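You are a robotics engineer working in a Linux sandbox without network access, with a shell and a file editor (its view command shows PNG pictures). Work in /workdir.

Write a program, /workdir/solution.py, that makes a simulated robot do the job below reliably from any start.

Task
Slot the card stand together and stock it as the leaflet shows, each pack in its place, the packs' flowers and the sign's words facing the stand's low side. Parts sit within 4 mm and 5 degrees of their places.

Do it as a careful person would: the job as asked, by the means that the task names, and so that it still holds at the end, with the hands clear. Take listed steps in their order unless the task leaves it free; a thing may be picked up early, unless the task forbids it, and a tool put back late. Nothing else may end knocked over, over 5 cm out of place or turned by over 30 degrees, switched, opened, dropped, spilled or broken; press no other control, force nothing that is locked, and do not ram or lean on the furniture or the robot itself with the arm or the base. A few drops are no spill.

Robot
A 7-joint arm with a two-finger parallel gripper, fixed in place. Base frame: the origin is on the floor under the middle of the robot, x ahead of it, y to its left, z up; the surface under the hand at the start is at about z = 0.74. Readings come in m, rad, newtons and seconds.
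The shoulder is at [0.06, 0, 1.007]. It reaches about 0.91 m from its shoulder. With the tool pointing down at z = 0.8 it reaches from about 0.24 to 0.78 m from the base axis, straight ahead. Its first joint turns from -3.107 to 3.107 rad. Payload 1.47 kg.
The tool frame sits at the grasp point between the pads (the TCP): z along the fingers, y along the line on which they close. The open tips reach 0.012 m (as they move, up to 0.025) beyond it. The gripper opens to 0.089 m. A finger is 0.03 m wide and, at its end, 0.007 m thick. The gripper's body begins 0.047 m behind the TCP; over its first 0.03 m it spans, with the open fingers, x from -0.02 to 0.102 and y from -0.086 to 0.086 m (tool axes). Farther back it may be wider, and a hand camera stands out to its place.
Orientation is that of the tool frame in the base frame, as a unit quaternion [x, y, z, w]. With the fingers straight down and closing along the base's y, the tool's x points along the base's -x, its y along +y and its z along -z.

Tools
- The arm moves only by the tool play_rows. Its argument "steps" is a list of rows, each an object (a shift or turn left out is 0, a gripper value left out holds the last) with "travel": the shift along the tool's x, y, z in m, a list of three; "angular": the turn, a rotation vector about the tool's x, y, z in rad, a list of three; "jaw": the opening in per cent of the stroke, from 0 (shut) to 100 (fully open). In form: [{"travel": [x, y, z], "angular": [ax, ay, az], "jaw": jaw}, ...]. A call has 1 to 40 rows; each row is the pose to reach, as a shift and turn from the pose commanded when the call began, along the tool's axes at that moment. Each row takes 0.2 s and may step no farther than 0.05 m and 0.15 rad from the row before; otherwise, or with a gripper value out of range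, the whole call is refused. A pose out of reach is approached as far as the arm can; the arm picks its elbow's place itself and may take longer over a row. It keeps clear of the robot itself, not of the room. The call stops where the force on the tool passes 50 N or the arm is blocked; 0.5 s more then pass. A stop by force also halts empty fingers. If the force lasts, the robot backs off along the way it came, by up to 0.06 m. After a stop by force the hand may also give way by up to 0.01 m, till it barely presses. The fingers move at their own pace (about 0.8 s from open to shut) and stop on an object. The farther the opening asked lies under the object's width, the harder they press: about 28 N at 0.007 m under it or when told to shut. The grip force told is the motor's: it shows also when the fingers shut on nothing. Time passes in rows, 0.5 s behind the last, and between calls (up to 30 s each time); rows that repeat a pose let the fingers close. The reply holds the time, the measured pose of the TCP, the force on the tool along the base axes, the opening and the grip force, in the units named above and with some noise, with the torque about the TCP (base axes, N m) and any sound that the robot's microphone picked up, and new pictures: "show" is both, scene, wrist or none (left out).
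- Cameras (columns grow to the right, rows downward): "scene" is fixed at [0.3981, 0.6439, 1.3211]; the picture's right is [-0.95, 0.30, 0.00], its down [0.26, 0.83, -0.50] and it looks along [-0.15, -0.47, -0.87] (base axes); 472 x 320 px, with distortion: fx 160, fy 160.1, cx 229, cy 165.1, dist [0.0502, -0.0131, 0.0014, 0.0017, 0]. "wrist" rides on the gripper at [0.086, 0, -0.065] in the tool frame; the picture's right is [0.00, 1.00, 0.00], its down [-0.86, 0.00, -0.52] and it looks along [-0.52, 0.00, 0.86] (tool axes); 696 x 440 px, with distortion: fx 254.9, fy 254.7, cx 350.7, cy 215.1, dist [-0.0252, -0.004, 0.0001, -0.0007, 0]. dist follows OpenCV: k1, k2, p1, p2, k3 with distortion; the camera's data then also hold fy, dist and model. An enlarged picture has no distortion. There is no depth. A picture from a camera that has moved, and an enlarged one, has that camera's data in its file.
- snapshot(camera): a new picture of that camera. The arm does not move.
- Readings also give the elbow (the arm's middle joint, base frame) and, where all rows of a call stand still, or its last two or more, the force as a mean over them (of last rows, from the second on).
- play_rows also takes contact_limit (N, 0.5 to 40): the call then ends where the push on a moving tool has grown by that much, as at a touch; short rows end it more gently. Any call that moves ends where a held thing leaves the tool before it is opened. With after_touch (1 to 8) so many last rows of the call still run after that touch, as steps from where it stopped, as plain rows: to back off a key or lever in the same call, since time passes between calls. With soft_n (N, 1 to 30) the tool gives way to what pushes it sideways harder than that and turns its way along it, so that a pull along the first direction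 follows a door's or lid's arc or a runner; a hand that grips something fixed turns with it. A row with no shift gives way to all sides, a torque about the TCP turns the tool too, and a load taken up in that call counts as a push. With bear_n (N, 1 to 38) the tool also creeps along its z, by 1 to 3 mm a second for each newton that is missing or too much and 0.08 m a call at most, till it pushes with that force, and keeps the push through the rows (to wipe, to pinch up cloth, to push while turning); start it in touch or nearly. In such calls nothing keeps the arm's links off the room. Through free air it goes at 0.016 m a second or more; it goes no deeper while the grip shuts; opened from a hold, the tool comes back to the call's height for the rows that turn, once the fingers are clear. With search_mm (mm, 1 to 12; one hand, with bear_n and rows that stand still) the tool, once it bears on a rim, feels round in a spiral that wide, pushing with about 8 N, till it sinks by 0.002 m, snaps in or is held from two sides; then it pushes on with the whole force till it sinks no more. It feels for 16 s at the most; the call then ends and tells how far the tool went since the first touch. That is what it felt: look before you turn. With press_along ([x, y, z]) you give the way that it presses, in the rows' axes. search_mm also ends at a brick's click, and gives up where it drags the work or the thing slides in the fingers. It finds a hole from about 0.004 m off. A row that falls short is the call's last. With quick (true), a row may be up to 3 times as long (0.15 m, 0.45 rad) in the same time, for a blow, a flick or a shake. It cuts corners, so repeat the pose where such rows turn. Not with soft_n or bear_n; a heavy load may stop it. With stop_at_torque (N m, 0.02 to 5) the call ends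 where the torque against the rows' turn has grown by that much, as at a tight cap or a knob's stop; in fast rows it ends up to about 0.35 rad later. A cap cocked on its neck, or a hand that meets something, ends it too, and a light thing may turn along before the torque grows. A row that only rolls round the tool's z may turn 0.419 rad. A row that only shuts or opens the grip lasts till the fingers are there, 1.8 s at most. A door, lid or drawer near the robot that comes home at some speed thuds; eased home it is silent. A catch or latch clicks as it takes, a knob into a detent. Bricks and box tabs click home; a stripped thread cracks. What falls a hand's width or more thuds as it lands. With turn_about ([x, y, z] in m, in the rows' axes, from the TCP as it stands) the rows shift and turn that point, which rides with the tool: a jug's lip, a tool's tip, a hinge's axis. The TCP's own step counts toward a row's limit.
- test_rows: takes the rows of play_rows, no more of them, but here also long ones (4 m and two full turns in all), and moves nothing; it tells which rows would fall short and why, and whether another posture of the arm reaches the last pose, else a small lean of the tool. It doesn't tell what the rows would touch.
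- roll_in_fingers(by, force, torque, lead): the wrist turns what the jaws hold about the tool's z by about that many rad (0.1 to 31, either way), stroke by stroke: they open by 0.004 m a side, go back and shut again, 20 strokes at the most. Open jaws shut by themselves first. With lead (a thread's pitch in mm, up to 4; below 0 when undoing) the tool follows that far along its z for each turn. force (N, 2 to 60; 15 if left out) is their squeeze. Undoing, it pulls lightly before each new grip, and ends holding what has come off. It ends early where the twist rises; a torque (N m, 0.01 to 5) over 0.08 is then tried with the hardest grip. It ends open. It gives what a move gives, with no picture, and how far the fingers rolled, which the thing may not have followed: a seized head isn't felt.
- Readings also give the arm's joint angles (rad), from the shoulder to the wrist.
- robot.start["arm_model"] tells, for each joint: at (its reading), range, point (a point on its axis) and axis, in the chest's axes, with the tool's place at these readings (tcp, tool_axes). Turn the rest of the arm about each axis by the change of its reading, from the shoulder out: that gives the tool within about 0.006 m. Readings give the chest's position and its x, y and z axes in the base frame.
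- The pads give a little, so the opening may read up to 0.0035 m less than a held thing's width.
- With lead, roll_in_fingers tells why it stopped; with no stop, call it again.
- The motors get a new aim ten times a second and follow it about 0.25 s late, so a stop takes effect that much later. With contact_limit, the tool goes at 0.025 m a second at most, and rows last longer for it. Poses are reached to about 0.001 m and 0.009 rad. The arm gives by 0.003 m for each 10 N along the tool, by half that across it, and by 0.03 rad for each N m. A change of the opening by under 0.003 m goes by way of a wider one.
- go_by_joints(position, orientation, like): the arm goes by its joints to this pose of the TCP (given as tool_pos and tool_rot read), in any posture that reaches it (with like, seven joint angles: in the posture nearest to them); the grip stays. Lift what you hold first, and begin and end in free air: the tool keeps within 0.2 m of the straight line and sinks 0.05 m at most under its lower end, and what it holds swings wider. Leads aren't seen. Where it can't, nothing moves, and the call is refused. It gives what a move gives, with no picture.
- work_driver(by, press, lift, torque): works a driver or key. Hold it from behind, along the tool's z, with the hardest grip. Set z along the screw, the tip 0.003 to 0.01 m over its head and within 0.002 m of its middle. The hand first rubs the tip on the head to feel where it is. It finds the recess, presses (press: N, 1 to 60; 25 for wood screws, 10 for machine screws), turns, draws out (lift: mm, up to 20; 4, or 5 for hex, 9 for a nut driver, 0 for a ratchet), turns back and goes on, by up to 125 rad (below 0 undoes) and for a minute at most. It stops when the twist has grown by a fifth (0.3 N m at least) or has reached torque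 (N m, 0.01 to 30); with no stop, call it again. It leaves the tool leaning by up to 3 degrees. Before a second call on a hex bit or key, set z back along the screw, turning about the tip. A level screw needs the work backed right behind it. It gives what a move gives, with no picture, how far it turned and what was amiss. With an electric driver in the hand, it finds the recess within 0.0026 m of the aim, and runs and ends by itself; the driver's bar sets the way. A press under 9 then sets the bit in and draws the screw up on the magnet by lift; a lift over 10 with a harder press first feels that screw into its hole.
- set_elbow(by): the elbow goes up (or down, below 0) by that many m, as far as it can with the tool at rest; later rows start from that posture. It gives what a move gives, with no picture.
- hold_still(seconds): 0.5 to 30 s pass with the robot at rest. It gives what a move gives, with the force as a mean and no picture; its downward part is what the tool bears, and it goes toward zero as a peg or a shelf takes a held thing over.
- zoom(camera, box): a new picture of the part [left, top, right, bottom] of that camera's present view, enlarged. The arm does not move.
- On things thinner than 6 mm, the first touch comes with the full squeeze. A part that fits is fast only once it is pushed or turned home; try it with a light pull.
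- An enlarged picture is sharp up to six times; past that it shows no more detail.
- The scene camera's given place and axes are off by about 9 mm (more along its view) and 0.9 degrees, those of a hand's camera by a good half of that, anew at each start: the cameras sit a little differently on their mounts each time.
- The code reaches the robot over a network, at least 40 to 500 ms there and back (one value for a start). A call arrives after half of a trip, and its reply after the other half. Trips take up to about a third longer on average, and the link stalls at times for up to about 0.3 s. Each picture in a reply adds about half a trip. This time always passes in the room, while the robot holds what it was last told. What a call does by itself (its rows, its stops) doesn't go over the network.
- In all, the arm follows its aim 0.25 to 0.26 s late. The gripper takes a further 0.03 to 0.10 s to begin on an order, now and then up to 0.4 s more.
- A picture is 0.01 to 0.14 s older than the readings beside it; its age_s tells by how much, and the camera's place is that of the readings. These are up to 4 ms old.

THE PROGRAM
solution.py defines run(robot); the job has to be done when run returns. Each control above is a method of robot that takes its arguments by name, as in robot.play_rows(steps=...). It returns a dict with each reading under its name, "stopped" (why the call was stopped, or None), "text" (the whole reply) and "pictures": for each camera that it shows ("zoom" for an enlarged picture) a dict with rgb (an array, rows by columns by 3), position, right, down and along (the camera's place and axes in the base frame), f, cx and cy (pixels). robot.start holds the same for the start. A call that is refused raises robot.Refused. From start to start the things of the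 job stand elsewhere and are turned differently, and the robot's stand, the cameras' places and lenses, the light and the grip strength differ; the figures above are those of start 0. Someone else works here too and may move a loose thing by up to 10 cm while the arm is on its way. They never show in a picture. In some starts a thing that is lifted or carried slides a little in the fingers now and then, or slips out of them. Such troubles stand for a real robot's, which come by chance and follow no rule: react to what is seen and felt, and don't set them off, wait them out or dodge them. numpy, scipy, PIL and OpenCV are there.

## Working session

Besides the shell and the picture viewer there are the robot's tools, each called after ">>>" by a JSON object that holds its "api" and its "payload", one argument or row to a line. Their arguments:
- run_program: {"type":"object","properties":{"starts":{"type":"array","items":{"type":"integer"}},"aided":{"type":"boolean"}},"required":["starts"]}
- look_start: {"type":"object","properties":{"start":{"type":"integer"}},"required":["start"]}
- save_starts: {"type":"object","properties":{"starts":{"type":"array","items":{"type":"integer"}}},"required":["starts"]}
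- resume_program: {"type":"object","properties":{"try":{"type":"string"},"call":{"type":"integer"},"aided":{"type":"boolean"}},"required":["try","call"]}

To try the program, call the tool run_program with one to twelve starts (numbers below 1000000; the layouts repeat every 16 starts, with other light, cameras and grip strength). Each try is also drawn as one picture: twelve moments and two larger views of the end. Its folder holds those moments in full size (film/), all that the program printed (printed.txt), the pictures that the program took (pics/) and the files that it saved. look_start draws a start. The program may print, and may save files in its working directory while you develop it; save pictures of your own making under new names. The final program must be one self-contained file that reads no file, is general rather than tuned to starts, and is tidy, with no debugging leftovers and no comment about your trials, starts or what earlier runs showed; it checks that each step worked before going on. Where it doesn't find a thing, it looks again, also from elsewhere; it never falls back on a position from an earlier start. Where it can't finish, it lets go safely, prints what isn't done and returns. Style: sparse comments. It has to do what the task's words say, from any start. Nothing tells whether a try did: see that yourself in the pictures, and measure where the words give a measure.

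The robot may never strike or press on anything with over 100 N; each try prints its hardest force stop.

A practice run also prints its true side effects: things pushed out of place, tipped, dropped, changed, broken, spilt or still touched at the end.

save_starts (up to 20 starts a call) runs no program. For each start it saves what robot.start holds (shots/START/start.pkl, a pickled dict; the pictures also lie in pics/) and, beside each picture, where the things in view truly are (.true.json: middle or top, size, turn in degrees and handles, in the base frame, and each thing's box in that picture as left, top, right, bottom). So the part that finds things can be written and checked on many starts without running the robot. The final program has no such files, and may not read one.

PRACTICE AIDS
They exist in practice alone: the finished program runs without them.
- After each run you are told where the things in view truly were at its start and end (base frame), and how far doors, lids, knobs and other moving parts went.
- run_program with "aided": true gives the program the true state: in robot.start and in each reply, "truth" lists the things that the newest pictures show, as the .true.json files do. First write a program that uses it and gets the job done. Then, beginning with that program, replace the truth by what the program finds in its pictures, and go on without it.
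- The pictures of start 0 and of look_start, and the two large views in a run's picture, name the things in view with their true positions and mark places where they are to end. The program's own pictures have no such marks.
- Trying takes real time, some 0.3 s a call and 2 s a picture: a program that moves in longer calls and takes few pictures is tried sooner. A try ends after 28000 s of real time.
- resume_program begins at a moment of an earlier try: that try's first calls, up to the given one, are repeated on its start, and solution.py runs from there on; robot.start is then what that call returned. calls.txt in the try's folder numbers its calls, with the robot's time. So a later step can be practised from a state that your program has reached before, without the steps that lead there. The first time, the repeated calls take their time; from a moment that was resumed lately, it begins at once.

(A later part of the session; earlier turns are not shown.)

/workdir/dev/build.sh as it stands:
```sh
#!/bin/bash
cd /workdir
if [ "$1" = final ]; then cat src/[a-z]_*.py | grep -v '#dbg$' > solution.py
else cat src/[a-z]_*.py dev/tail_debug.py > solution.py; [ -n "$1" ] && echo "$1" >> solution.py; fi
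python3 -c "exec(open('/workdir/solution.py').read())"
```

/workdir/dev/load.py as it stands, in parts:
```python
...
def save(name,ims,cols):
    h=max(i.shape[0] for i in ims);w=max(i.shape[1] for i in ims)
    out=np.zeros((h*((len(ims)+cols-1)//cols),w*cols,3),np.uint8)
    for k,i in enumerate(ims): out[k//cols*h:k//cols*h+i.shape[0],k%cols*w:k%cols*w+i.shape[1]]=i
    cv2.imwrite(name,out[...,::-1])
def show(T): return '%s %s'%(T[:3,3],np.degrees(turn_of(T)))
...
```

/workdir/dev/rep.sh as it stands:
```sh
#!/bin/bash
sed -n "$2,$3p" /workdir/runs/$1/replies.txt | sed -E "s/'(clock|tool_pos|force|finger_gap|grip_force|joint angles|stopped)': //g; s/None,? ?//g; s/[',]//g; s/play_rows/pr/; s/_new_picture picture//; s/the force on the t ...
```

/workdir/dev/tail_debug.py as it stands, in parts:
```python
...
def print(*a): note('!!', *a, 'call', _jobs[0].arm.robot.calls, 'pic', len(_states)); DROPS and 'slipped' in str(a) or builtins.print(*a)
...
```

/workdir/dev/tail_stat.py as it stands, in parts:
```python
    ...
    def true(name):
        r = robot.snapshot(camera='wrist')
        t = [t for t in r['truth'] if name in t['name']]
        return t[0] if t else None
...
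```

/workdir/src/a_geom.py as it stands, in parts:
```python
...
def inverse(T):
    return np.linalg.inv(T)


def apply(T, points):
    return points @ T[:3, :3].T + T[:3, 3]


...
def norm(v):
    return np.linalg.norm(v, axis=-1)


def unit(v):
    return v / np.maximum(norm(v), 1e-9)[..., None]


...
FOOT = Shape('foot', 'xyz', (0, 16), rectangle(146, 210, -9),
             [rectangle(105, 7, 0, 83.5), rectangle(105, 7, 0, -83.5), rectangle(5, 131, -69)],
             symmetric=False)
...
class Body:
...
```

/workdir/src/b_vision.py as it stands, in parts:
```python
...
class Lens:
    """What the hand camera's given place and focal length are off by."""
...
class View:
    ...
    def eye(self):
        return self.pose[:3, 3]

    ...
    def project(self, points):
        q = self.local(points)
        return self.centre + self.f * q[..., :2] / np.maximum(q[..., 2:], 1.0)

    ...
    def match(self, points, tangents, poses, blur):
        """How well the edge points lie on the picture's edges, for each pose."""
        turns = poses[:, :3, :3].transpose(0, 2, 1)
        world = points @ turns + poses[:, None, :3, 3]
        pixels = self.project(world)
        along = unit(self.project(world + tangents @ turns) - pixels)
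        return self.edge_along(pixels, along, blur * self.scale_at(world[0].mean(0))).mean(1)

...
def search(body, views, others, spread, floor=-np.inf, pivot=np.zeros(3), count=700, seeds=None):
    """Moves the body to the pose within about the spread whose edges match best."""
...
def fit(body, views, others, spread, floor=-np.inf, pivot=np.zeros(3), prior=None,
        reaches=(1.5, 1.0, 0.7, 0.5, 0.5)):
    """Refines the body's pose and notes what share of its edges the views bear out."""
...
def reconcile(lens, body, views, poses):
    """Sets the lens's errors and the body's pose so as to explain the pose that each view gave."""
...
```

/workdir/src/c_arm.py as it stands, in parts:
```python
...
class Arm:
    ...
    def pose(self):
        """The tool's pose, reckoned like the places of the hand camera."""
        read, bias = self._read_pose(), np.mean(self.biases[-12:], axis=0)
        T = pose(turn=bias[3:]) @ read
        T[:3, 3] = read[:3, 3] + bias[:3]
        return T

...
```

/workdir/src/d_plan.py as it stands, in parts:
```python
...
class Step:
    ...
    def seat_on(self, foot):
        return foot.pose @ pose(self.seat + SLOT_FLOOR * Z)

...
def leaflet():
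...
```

View /tmp/ends.png

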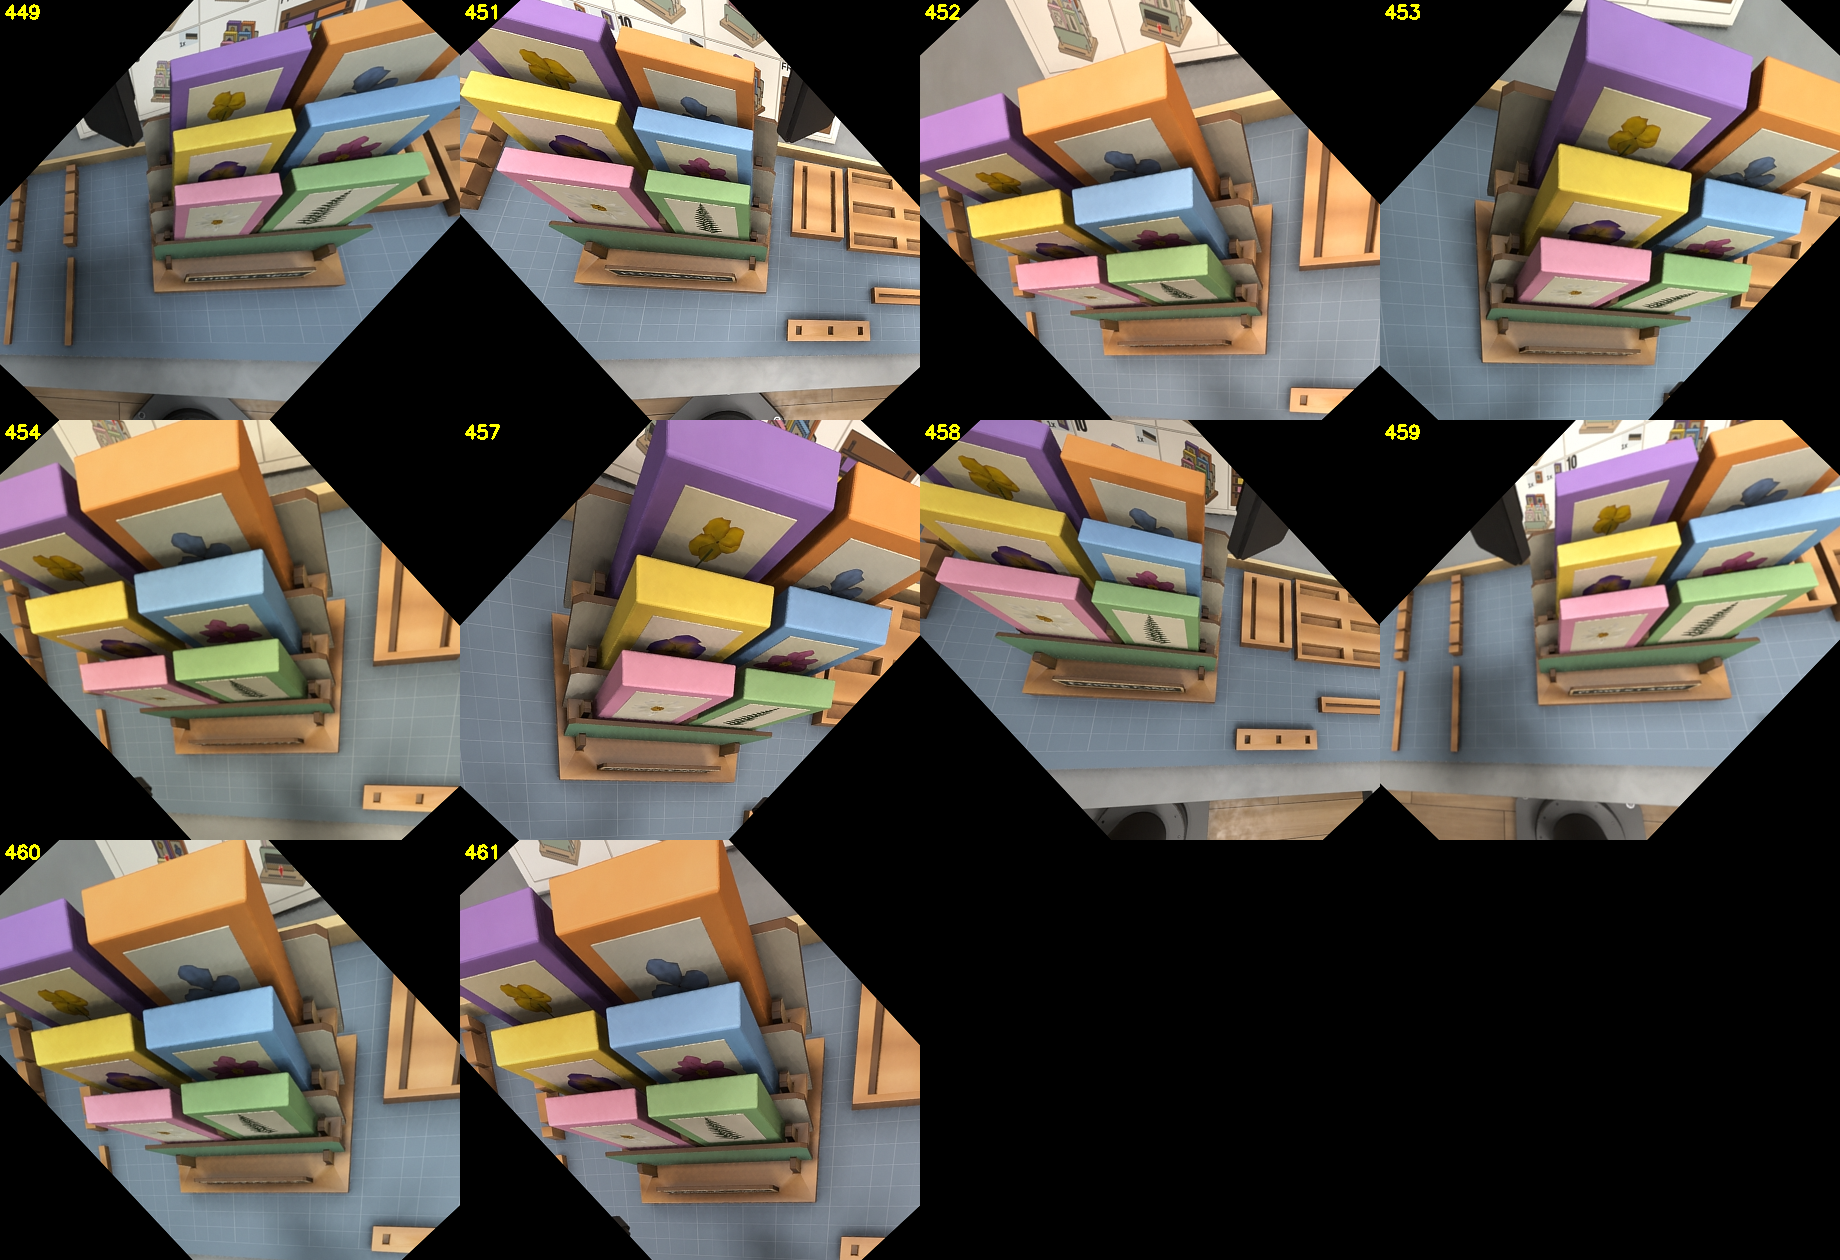

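```bash
cd /workdir && cat > /tmp/m.py <<'E'
exec(open('/workdir/dev/load.py').read())
# left side, right side, low, tall x3, back divider, then packs as listed
D={449:"357 433 475 314 388 346 406 364 425 383 444 401 434 392 368 383 427 325 387 402 445 344 406 421",
451:"320 468 438 348 352 381 370 399 389 417 407 436 399 427 332 419 391 360 351 438 409 378 370 455",
452:"392 328 511 209 424 241 442 259 461 277 479 296 471 287 406 280 464 222 424 298 482 239 441 316 500 258 403 219",
453:"357 363 475 243 388 275 406 293 425 312 443 330 434 322 368 315 427 256 387 333 445 273 405 350 463 294 367 254",
454:"356 504 474 385 387 417 405 436 424 454 442 472 434 463 366 454 425 398 386 473 444 417 406 491 463 433",
457:"392 327 510 208 423 240 442 258 460 277 478 295 470 286 405 277 462 219 421 296 481 238 441 314 499 256 402 219",
458:"457 6 457 -162 418 -79 444 -78 470 -78 496 -79 483 -78 431 -37 431 -121 457 -37 456 -121 484 -38 482 -121 388 -78",
459:"451 54 449 -114 411 -30 437 -30 463 -30 489 -30 476 -31 424 10 425 -72 450 11 449 -70 477 10 476 -71",
460:"428 291 546 172 459 203 477 222 496 241 515 259 506 250 439 242 499 185 459 260 517 202 477 279 535 221 438 182",
461:"357 432 475 313 388 345 406 364 425 382 443 400 435 391 369 384 427 326 387 402 445 345 406 421 465 362"}
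st=leaflet(); f=Body(FOOT,np.eye(4)); N=np.array([apply(st[i].seat_on(f),st[i].shape.middle)[:2] for i in (0,1,8,5,6,7,11,12,13,14,15,16,17,18)])
for k,v in D.items():
    P=np.array(v.split(),float).reshape(-1,2); y=unit(P[0]-P[1]); x=np.array([y[1],-y[0]])
    Q=(P-P[:2].mean(0))@np.array([x,y]).T+N[:2].mean(0); print(k,np.round(norm(Q-N[:len(Q)]),1))
ims=[]
for n in (452,453,454,457,460,461):
    d='/workdir/runs/048_start%d'%n; fs=sorted(glob.glob(d+'/pics/*zoom.png'),key=lambda f:int(os.path.basename(f).split('_')[0]))[-5:]
    P=np.array(D[n].split(),float).reshape(-1,2); y=unit(P[0]-P[1]); x=np.array([y[1],-y[0]]); c=np.r_[P[:2].mean(0)+x*(N[-1,0]-N[0,0]-2),782]
    V=[]
    for g in fs:
        p=json.load(open(g[:-3]+'json')); p['rgb']=cv2.imread(g)[...,::-1]; V.append(View(p,88,Lens()))
    v=min(V,key=lambda v:unit(v.eye-c)[:2]@x)
    a,b=np.meshgrid(np.linspace(90,-90,720),np.linspace(35,-35,280)); W=c+a[...,None]*np.r_[y,0]+b[...,None]*np.r_[x,0]*.6
    ims.append(cv2.remap(v.rgb,v.project(W).astype(np.float32),None,cv2.INTER_CUBIC))
save('/tmp/m.png',ims,2)
E
python3 /tmp/m.py
```

```text
449 [0.3 0.3 0.3 0.8 0.4 0.3 0.5 1.8 0.6 1.2 0.4 1. ]
451 [0.6 0.6 0.9 0.3 0.7 0.7 1.7 1.  1.3 1.3 0.8 2. ]
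452 [0.6 0.6 0.1 0.4 0.8 0.1 1.1 2.4 2.  2.  1.  0.8 0.9 0.8]
453 [0.6 0.6 0.7 1.1 0.3 0.9 0.9 0.5 1.  0.4 0.4 1.  2.7 0.7]
454 [0.3 0.3 0.3 1.  0.4 0.7 0.6 2.2 1.7 1.2 2.2 2.4 0.2]
457 [0.3 0.3 0.3 0.4 0.4 0.7 0.6 2.6 0.6 1.3 0.6 1.7 0.2 0.1]
458 [0.5 0.5 1.  0.  0.  1.  0.  0.8 1.2 0.8 1.6 2.  1.6 0. ]
459 [0.5 0.5 0.5 0.2 0.2 0.5 0.7 2.1 1.6 0.9 1.8 1.5 1.2]
460 [0.3 0.3 1.1 0.8 0.4 0.3 0.6 0.9 1.8 1.8 0.6 1.  0.9 0.9]
461 [0.3 0.3 0.3 1.  0.4 0.7 0.6 0.9 1.5 0.4 2.2 1.1 1.4]
```

View /tmp/m.png

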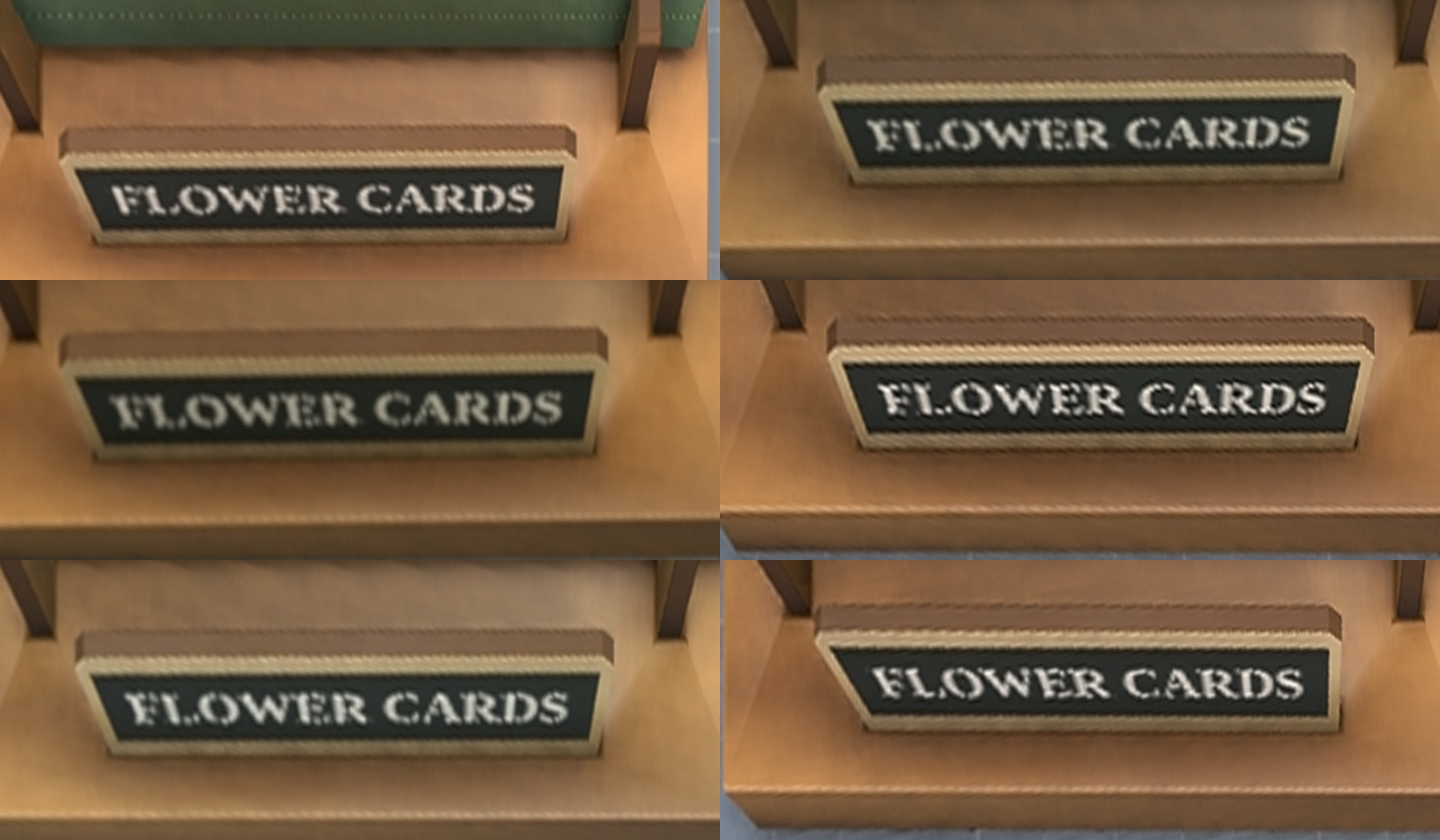

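>>> {"api": "save_starts", "payload": {
  "starts": [459]
}}

```text
shots/459: start.pkl, pics/000_scene.true.json, pics/000_wrist.true.json
```

```bash
cd /workdir && cat > /tmp/s.py <<'E'
exec(open('/workdir/dev/load.py').read())
J=json.load(open('shots/459/pics/000_scene.true.json')); J=J if isinstance(J,list) else next(v for v in J.values() if isinstance(v,list))
print([t for t in J if 'foot' in t['name']])
d='runs/048_start459'; fs=sorted(glob.glob(d+'/pics/*zoom.png'),key=lambda f:int(os.path.basename(f).split('_')[0]))
lens=Lens()
def V(f,gap=88):
    p=json.load(open(f[:-3]+'json')); p['rgb']=cv2.imread(f)[...,::-1]; return View(p,gap,lens)
t=[t for t in J if 'foot' in t['name']][0]
T0=pose(np.array(t['centre'])*1000-FOOT.middle); foot=Body(FOOT,T0)
def fin(v,T):
    b=Body(FOOT,T); search(b,[v],[],(10,10,10,.01,.01,.02),count=1500); fit(b,[v],[],(20,20,20,.04,.04,.1),reaches=(3,2,1,1,.7,.5)); return b
vs=[V(f) for f in fs[:6]]; B=[fin(v,T0) for v in vs]; k=[i for i,b in enumerate(B) if b.support>.75]
reconcile(lens,foot,[vs[i] for i in k],[B[i].pose for i in k]); T=foot.pose; print(show(inverse(T0)@T))
last=T
for i,f in enumerate(fs[15:],15):
    v=V(f,10); b=Body(FOOT,last); sp=(6,6,.3,.001,.001,.02); search(b,[v],[],sp,T[2,3]+3,count=600); fit(b,[v],[],sp,T[2,3]+3)
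    if b.support>.55: print(i,os.path.basename(f)[:-9],round(b.support,2),(inverse(T)@b.pose)[:2,3],end=' | '); last=b.pose
E
python3 /tmp/s.py
```

```text
[]Traceback (most recent call last):
  File "/tmp/s.py", line 8, in <module>
    t=[t for t in J if 'foot' in t['name']][0]
      ~~~~~~~~~~~~~~~~~~~~~~~~~~~~~~~~~~~~~^^^
IndexError: list index out of range
```

```bash
cd /workdir && grep -c foot shots/459/pics/*.true.json; sed -i "s/^t=\[t for t in J.*/t={'centre':[.448,-.03,.758]}/" /tmp/s.py; python3 /tmp/s.py
```

```text
shots/459/pics/000_scene.true.json:1
shots/459/pics/000_wrist.true.json:1
[]
[0.98 0.42 1.08] [ 0.13 -0.07  0.09]
15 055 0.86 [-0.65  0.21] | 16 060 0.96 [-0.01  0.08] | 17 063 0.79 [7.68 0.05] | 20 074 0.92 [ 0.02 -0.43] | 22 077 0.92 [-0.2  -0.29] | 23 085 0.94 [ 0.37 -0.87] | 24 089 0.84 [-0.18 -0.69] | 27 101 0.81 [-0.15 -0.98] | 29 104 0.76 [-0.17 -1.04] | 30 115 0.7 [-8.84 -0.01] | 31 118 0.74 [-8.53 -0.26] | 32 122 0.74 [-8.78  0.08] | 35 132 0.81 [-8.62 -0.21] | 37 136 0.75 [-8.9  -0.09] | 38 142 0.76 [-8.24 -0.02] | 42 154 0.64 [-8.16  1.61] | 43 157 0.62 [-12.85  -0.4 ] | 44 158 0.74 [-8.24 -0.47] | 45 160 0.59 [-4.04 -0.37] | 46 161 0.79 [-8.17 -0.43] | 47 167 0.76 [-8.61  0.  ] | 51 179 0.78 [-7.86 -0.14] | 53 182 0.71 [-8.3  0.7] | 55 185 0.74 [-8.18  0.53] | 56 191 0.73 [-8.14 -0.17] | 60 203 0.79 [-8.13 -0.1 ] | 62 206 0.78 [-8.12 -0.32] | 64 210 0.78 [-8.03 -0.5 ] | 65 215 0.76 [-8.1  -0.39] | 66 217 0.65 [-5.41 14.72] | 69 227 0.78 [-8.18 -0.26] | 71 230 0.6 [-8.39  0.07] | 72 236 0.62 [-8.95  0.68] | 76 248 0.77 [-8.01 -0.06] | 78 251 0.76 [-8.04 -0.36] | 79 257 0.61 [-8.61 -0.39] | 80 259 0.62 [-6.21  1.31] | 83 268 0.75 [-7.69 -0.2 ] | 85 272 0.71 [-8.04 -0.34] | 87 279 0.79 [-10.07   0.93] | 96 308 0.85 [ 1.97 -0.25] | 97 309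 0.62 [-8.36 -0.15] | 100 318 0.58 [-8.18 -0.06] | 103 328 0.83 [-7.49  0.33] | 104 329 0.61 [-8.2   0.05] | 105 332 0.71 [-13.04   0.91] | 107 338 0.77 [-8.   -0.21] | 110 349 0.71 [-7.57  0.36] | 111 350 0.62 [-8.26 -0.05] | 114 358 0.78 [-8.22  0.02] | 116 366 0.72 [-18.53  -5.38] | 118 370 0.65 [-8.38 -0.42] | 121 380 0.57 [-7.73  0.41] | 125 392 0.62 [-8.35  0.38] | 127 395 0.61 [-8.44  0.21] | 132 414 0.56 [-8.26  0.23] | 135 425 0.62 [-7.62 -0.03] | 139 436 0.65 [-8.35  0.27] | 141 439 0.67 [-8.29  0.12] | 142 447 0.67 [-8.32  0.21] | 146 458 0.68 [-7.79  0.21] | 149 469 0.58 [-7.89  0.04] | 152 478 0.58 [-8.91 18.07] | 154 482 0.74 [-7.99 -0.05] | 156 485 0.7 [-8.24 -0.18] | 157 493 0.64 [-8.33  0.29] | 165 519 0.58 [-0.99  0.57] | 
```

```bash
cd /workdir && ls runs/048_start459/pics | grep png | awk -F_ '$1>=85 && $1<=122' | tr '\n' ' '; sed -n 78,112p runs/048_start459/calls.txt | tr '\n' ';'; python3 - <<'E'
exec(open('/workdir/dev/load.py').read())
fs=[f for f in sorted(glob.glob('/workdir/runs/048_start459/pics/*zoom.png')) if 100<=int(os.path.basename(f).split('_')[0])<=118]
ims=[]
for f in fs:
    im=cv2.resize(cv2.imread(f)[...,::-1],None,fx=.75,fy=.75); cv2.putText(im,os.path.basename(f)[:3],(3,16),0,.6,(255,255,0),2); ims.append(im)
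save('/tmp/m.png',ims,4)
E
```

```text
085_zoom.png 089_zoom.png 095_zoom.png 100_zoom.png 101_zoom.png 103_zoom.png 104_zoom.png 115_zoom.png 118_zoom.png 122_zoom.png 78 153.8 s play_rows;79 159.9 s play_rows;80 161.6 s play_rows;81 161.7 s zoom;82 162.0 s zoom;83 164.8 s play_rows;84 164.9 s zoom;85 165.2 s zoom;86 170.3 s play_rows;87 174.1 s play_rows;88 178.2 s play_rows;89 181.9 s play_rows;90 185.5 s play_rows;91 186.7 s play_rows;92 188.8 s play_rows;93 191.3 s play_rows;94 191.5 s zoom;95 194.9 s play_rows;96 195.0 s zoom;97 196.5 s play_rows;98 197.9 s go_by_joints;99 199.6 s play_rows;100 199.7 s zoom;101 205.0 s play_rows;102 206.3 s play_rows;103 209.2 s play_rows;104 210.6 s play_rows;105 210.8 s zoom;106 213.3 s play_rows;107 215.0 s play_rows;108 215.1 s zoom;109 215.3 s zoom;110 218.1 s play_rows;111 218.2 s zoom;112 218.4 s zoom;
```

View /tmp/m.png

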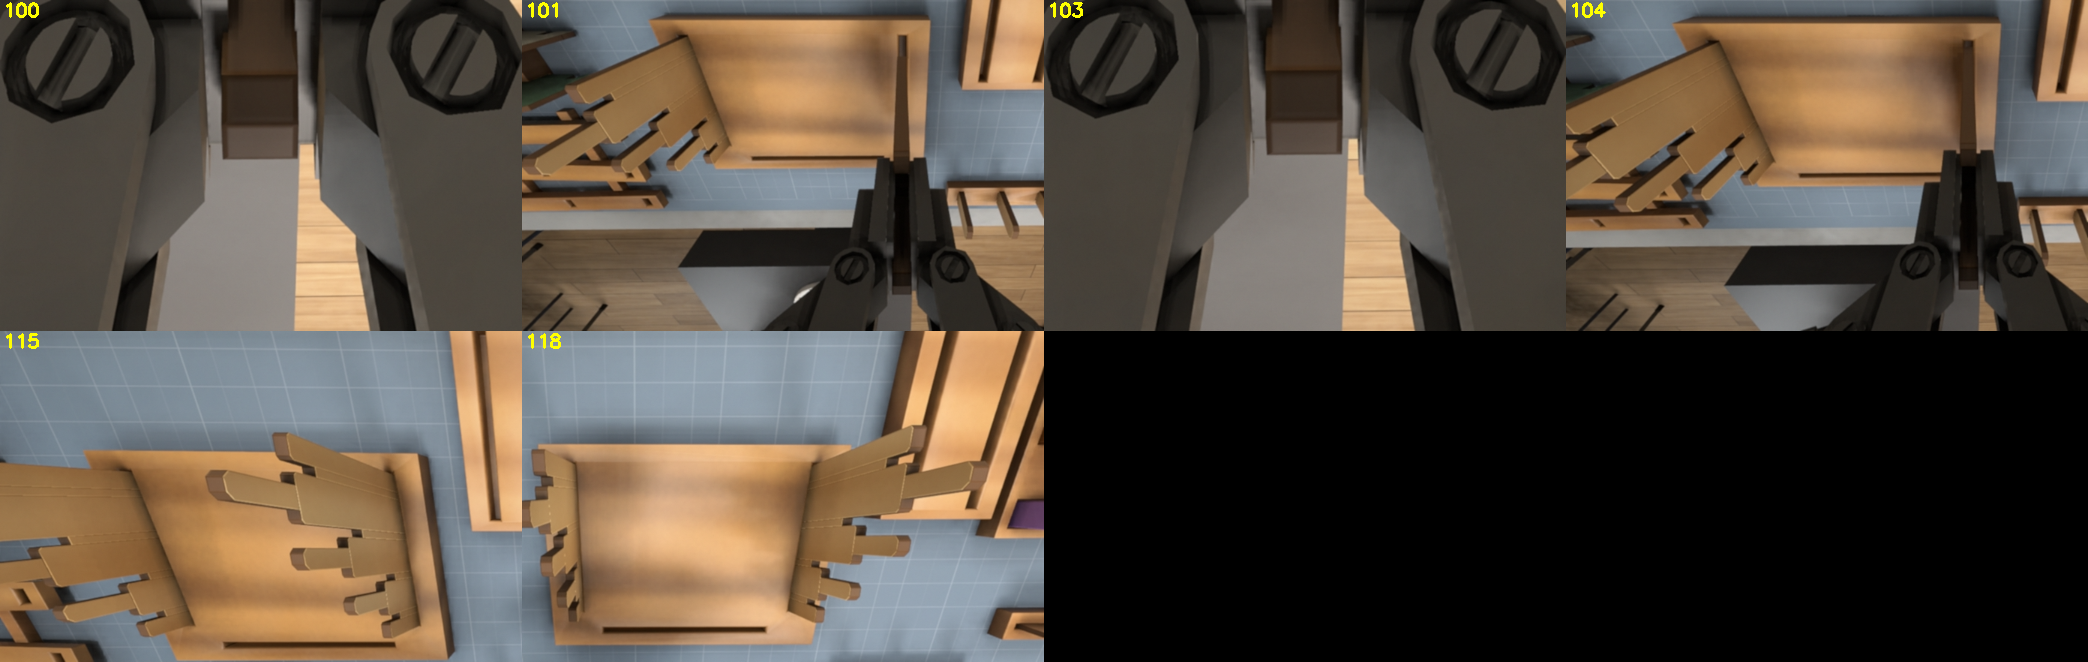

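```bash
cd /workdir && dev/build.sh "UNTIL='front shelf'"
```

```text
(no output)
```

>>> {"api": "run_program", "payload": {
  "starts": [459],
  "aided": true
}}

```text
start 459: the program ran to its end; ended at 174 s after 90 calls; force stops 0; side effects: none; picture: runs/050_start459/film.png
truly, at the start (base frame, m): stepped side middle [0.525, -0.182, 0.819], turned 0.0 degrees; stepped side middle [0.525, -0.228, 0.819], turned 180.0 degrees; low panel middle [0.47, 0.25, 0.782], turned -90.0 degrees; tall panel middle [0.507, 0.25, 0.797], turned -90.0 degrees; tall panel middle [0.544, 0.25, 0.797], turned -90.0 degrees; tall panel middle [0.581, 0.25, 0.797], turned -90.0 degrees; stand shelf middle [0.417, 0.25, 0.761], turned -89.0 degrees; divider middle [0.326, -0.18, 0.782], turned 0.0 degrees; stand shelf middle [0.371, 0.25, 0.761], turned -92.0 degrees; divider middle [0.326, -0.225, 0.782], turned 0.0 degrees; stand shelf middle [0.325, 0.25, 0.761], turned -89.0 degrees; divider middle [0.326, -0.27, 0.782], turned 0.0 degrees; pink card pack middle [0.522, -0.397, 0.804], turned -90.0 degrees; green card pack middle [0.577, -0.302, 0.804], turned -90.0 degrees; yellow card pack middle [0.467, -0.397, 0.804], turned -90.0 degrees; blue card pack middle [0.577, -0.397, 0.804], turned -90.0 degrees
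truly, at the end (base frame, m): stepped side middle [0.457, 0.054, 0.82], turned 0.0 degrees; stepped side middle [0.457, -0.114, 0.82], turned 0.0 degrees; low panel middle [0.47, 0.25, 0.782], turned -90.0 degrees; tall panel middle [0.507, 0.25, 0.797], turned -90.0 degrees; tall panel middle [0.544, 0.25, 0.797], turned -90.0 degrees; tall panel middle [0.581, 0.25, 0.797], turned -90.0 degrees; stand shelf middle [0.417, 0.25, 0.761], turned -89.0 degrees; divider middle [0.326, -0.18, 0.782], turned 0.0 degrees; stand shelf middle [0.371, 0.25, 0.761], turned -92.0 degrees; divider middle [0.326, -0.225, 0.782], turned 0.0 degrees; stand shelf middle [0.325, 0.25, 0.761], turned -89.0 degrees; divider middle [0.326, -0.27, 0.782], turned 0.0 degrees; pink card pack middle [0.522, -0.397, 0.804], turned -90.0 degrees; green card pack middle [0.577, -0.302, 0.804], turned -90.0 degrees; yellow card pack middle [0.467, -0.397, 0.804], turned -90.0 degrees; blue card pack middle [0.577, -0.397, 0.804], turned -90.0 degrees
Stopped: until.
Not done: front shelf, middle shelf, back shelf, front tall panel, middle tall panel, back tall panel, low panel, front divider, middle divider, back divider, pink pack, green pack, yellow pack, blue pack, purple pack, orange pack, sign.
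real 281 cpu 30
```

```bash
cd /workdir && cp dev/final_v2.py solution.py; awk '/^left side/{f=1} f' runs/049_start459/log.txt | grep -v "^hues\|elbow" | cut -c1-120 | head -42; dev/rep.sh 049_start459 83 94 190; echo; grep -c "^  stuck" runs/04[27]_*/log.txt | tr '\n' ' '
```

```text
runs/042_start244/log.txt:5 runs/042_start247/log.txt:2 runs/042_start250/log.txt:3 runs/042_start252/log.txt:0 runs/042_start256/log.txt:0 runs/042_start263/log.txt:2 runs/042_start270/log.txt:2 runs/042_start271/log.txt:5 runs/042_start283/log.txt:2 runs/042_start422/log.txt:2 runs/047_start432/log.txt:3 runs/047_start435/log.txt:0 runs/047_start436/log.txt:2 runs/047_start437/log.txt:1 runs/047_start438/log.txt:2 runs/047_start442/log.txt:3 runs/047_start443/log.txt:1 runs/047_start444/log.txt:1 runs/047_start446/log.txt:4 runs/047_start447/log.txt:6 awk: fatal: cannot open file `runs/049_start459/log.txt' for reading: No such file or directory
sed: can't read /workdir/runs/049_start459/replies.txt: No such file or directory
```

```bash
cd /workdir && awk '/^right side/{f=1} f' runs/050_start459/log.txt | grep -v "^hues\|elbow" | cut -c1-120 | head -20; echo ---; python3 - <<'E'
import glob,re
n=0
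for f in sorted(glob.glob('/workdir/runs/0[3-5]*/log.txt')):
    L=open(f).read().split('\n'); step=''; run=0
    for i,l in enumerate(L):
        if re.match(r'[a-z ]+ \d+\.\d call',l): step=l; n+=' side ' in l
        if l.startswith('  stuck'): run+=1
        else:
            if run>=3: print(f[14:26],step,[x.split()[1] for x in L[i-run:i]],l,'|',L[i+1][:60])
            run=0
print(n,'sides')
E
cat src/d_plan.py | sed -n 1,95p
```

```text
right side 129.9 call 68
  hold True 6.0 20.0 [ 26.     0.   114.17] [180.   0.   0.] lean 0
  look 0.94 [ 0.31  0.1  -0.13] [-0.11 -0.09  0.02]
  gap 6.3 6.0 [0.1, -0.7, 0.5] [-0.82 -0.21 -0.78] [-0.16 -0.24 -0.12]
  watch 6 1.0
  held 0.82 [-0.26 -0.01  0.11] [-0.04 -0.12  0.03]
  foot 0.97 [-0.13 -0.09 -0.13] [0.   0.   0.03]
  down 19.6 21 [-0.7, -0.5, -0.4] None
  watch 6 1.0
  held 0.66 [-0.06  0.01  0.02] [-0.03 -0.03  0.04]
  foot 0.97 [-0.06  0.05  0.06] [ 0.  0. -0.]
  down 0.7 -3 [-0.9, -0.5, 0.3] stop
  foot 0.96 [0.2  0.41 0.24] [ 0.    0.   -0.07]
  seen 0.91 [ 0.26 -0.49 -0.08] [ 0.03  0.02 -0.28]
!! Stopped: until. call 89 pic 31
Traceback (most recent call last):
  File "solution.py", line 2203, in run
    stage()
    ~~~~~^^
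  File "solution.py", line 2184, in work
---
84 sides


# ---------------------------------------------------------------- the leaflet

@dataclass
class Grip:
    """How an upright part is held for fitting, in its own axes."""
    tip: tuple
    camera_side: np.ndarray
    leans: tuple
    slack: float
    watched: tuple

    @property
    def axis(self):
        return abs(np.cross(self.camera_side, Z))

    def mirrored(self):
        flip = np.array([1, -1, 1])
        return replace(self, tip=self.tip * flip, camera_side=self.camera_side * flip, watched=self.watched * flip)

    def tool(self, lean, width):
        return hand_at(self.tip, self.camera_side, lean) @ pose(-tip_reach(width) * Z)


@dataclass
class Step:
    """A part's seat in the stand, and the offsets from it that the part passes on its way in.

    At the height `mouth` it enters a slot without a bevel, and at `halt` it is checked for having
    caught at one end. Where the hand has no room to go all the way, it is let go at the height
    `drop`, bowed forward by `bow` degrees.
    """
    name: str
    shape: Shape
    seat: tuple
    way: list
    colour: str = ''
    mouth: float = np.inf
    halt: float = 0.0
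    drop: float = 0.0
    bow: float = 0.0
    part: Body = None
    last_rest: np.ndarray = None
    makes_way_for: Body = None
    used_spots: list = field(default_factory=list)
    drags: int = 0
    misses: int = 0

    def seat_on(self, foot):
        return foot.pose @ pose(self.seat + SLOT_FLOOR * Z)

    def pose_at(self, foot, height):
        *sideways, heights = np.array(self.way[::-1]).T
        offset = [np.interp(height, heights, values) for values in sideways]
        pivot = pose((4 if self.shape is SIGN else 11) * Z)
        bowed = pivot @ pose(turn=-np.radians(self.bow) * Y) @ inverse(pivot)
        return self.seat_on(foot) @ pose((*offset, height)) @ bowed

    def is_seated(self, foot):
        seat = Body(self.shape, self.seat_on(foot))
        twin = min(self.part.twins, key=lambda body: apart(body.pose, seat.pose)[1])
        off, turn = twin.middle - seat.middle, apart(twin.pose, seat.pose)[1]
        return (norm(off) < 4 and off[2] < 2.2 and turn < np.radians(4.5)
                and norm(twin.corners - seat.corners).max() < 5.5)


SLOT_FLOOR = 2.5
GRIPS = {SIDE: Grip((26, 0, 89), X, (0, 10), 8, (23, 0, 135)),
         SHELF: Grip((0, 0, 0), Y, (15, 7), 9, (0, 90, 9)),
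         TALL_PANEL: Grip((0, 0, 73), Y, (25, 35, 10, 40), 8, (0, 93, 91)),
         LOW_PANEL: Grip((0, 0, 50), Y, (0, 8), 3, (0, -90, 61)),
         DIVIDER: Grip((-7.5, 0, 44), X, (8, 0), 6, (9.5, 0, 40)),
         PACK: Grip((0, 5, 80), -Y, (0, 15, 30, 40), 7, (0, 35, 105)),
         SIGN: Grip((0, 57, 32), -Y, (40,), 3, (0, -60, 46))}
HUES = {'pink': -10, 'green': 80, 'yellow': 49, 'blue': -150, 'purple': -68, 'orange': 33}
TIERS = (('front', 'pink', 'green'), ('middle', 'yellow', 'blue'), ('back', 'purple', 'orange'))


def leaflet():
    steps = [Step(f'{name} side', SIDE, (0, y, 0), [(0, 0, 21)], mouth=13.5)
             for name, y in (('left', 83.5), ('right', -83.5))]
    tiers = [(name, colours, 26 * i - 26, 30 * i + 42) for i, (name, *colours) in enumerate(TIERS)]
    steps += [Step(f'{name} shelf', SHELF, (x, 0, z), [(0, 0, 38)], halt=28) for name, _, x, z in tiers]
    for name, _, x, z in tiers:
        way = [(2, 0, 28)] if name == 'back' else [(-2.5, 0, 57), (-1.5, 0, 50), (0, 0, 42), (0.7, 0, 36), (0.4, 0, 28)]
        steps.append(Step(f'{name} tall panel', TALL_PANEL, (x + 13, 0, z - 23.3), way + [(0, 0, 20)]))
    steps.append(Step('low panel', LOW_PANEL, (-39, 0, 18.7), [(-2, 0, 28), (0, 0, 20)], drop=10, bow=2.5))
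    steps += [Step(f'{name} divider', DIVIDER, (x, 0, z + 0.5), [(-2, 0, 50), (0, 0, 36), (0, 0, 14)])
              for name, _, x, z in tiers]
    for _, colours, x, z in tiers:
        steps += [Step(f'{colour} pack', PACK, (x, 41.75 * side, z + 9),
                       [(-2.5, 2.5 * side, 42), (0, -0.8 * side, 34)], colour)
                  for colour, side in zip(colours, (1, -1))]
    return steps + [Step('sign', SIGN, (-69, 0, 0), [(0, 0, 21)], mouth=13.5, drop=10, bow=3.5)]
```

```bash
cd /workdir && cmp solution.py runs/048_start449/solution.py && echo identical; grep -n "#" solution.py | grep -v -- "------" | sed 's/.*#/#/'; grep -n -i "dbg\|truth\|pickle\|note(\|open(\|imwrite\|sleep" solution.py; grep -n "print(" solution.py; cat runs/048_start*/printed.txt | grep -o "it has slid\|it slipped\|built and stocked" | sort | uniq -c
```

```text
identical
# from the underside of the foot's model
# how many pixels deep in bare mat
# keeps the elbow off the robot's body
# How high a part stands in its rack, and up to where the rack hides it.
# ---- room
# ---- the kit as it is laid out
# ---- colours and print
# ---- things that have moved
# something may lie on the foot
# a tall panel that toppled behind the stand would be out of the hand's reach
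# beside and above what is passed
# across the slot, try by try
# ---- moving about
# ---- looking
# ---- finding the kit
# ---- finding one part
# ---- handling one part
# the close-up may mislead
# ---- the steps
2117:                print(f'{step.name}: {setback}')
2126:                print(f'finding the kit: {setback}')
2177:            print(f'Stopped: {trouble}.')
2179:    print(f'Not done: {undone}.' if undone else 'The stand is built and stocked.')
     10 built and stocked
      8 it has slid
      2 it slipped
```

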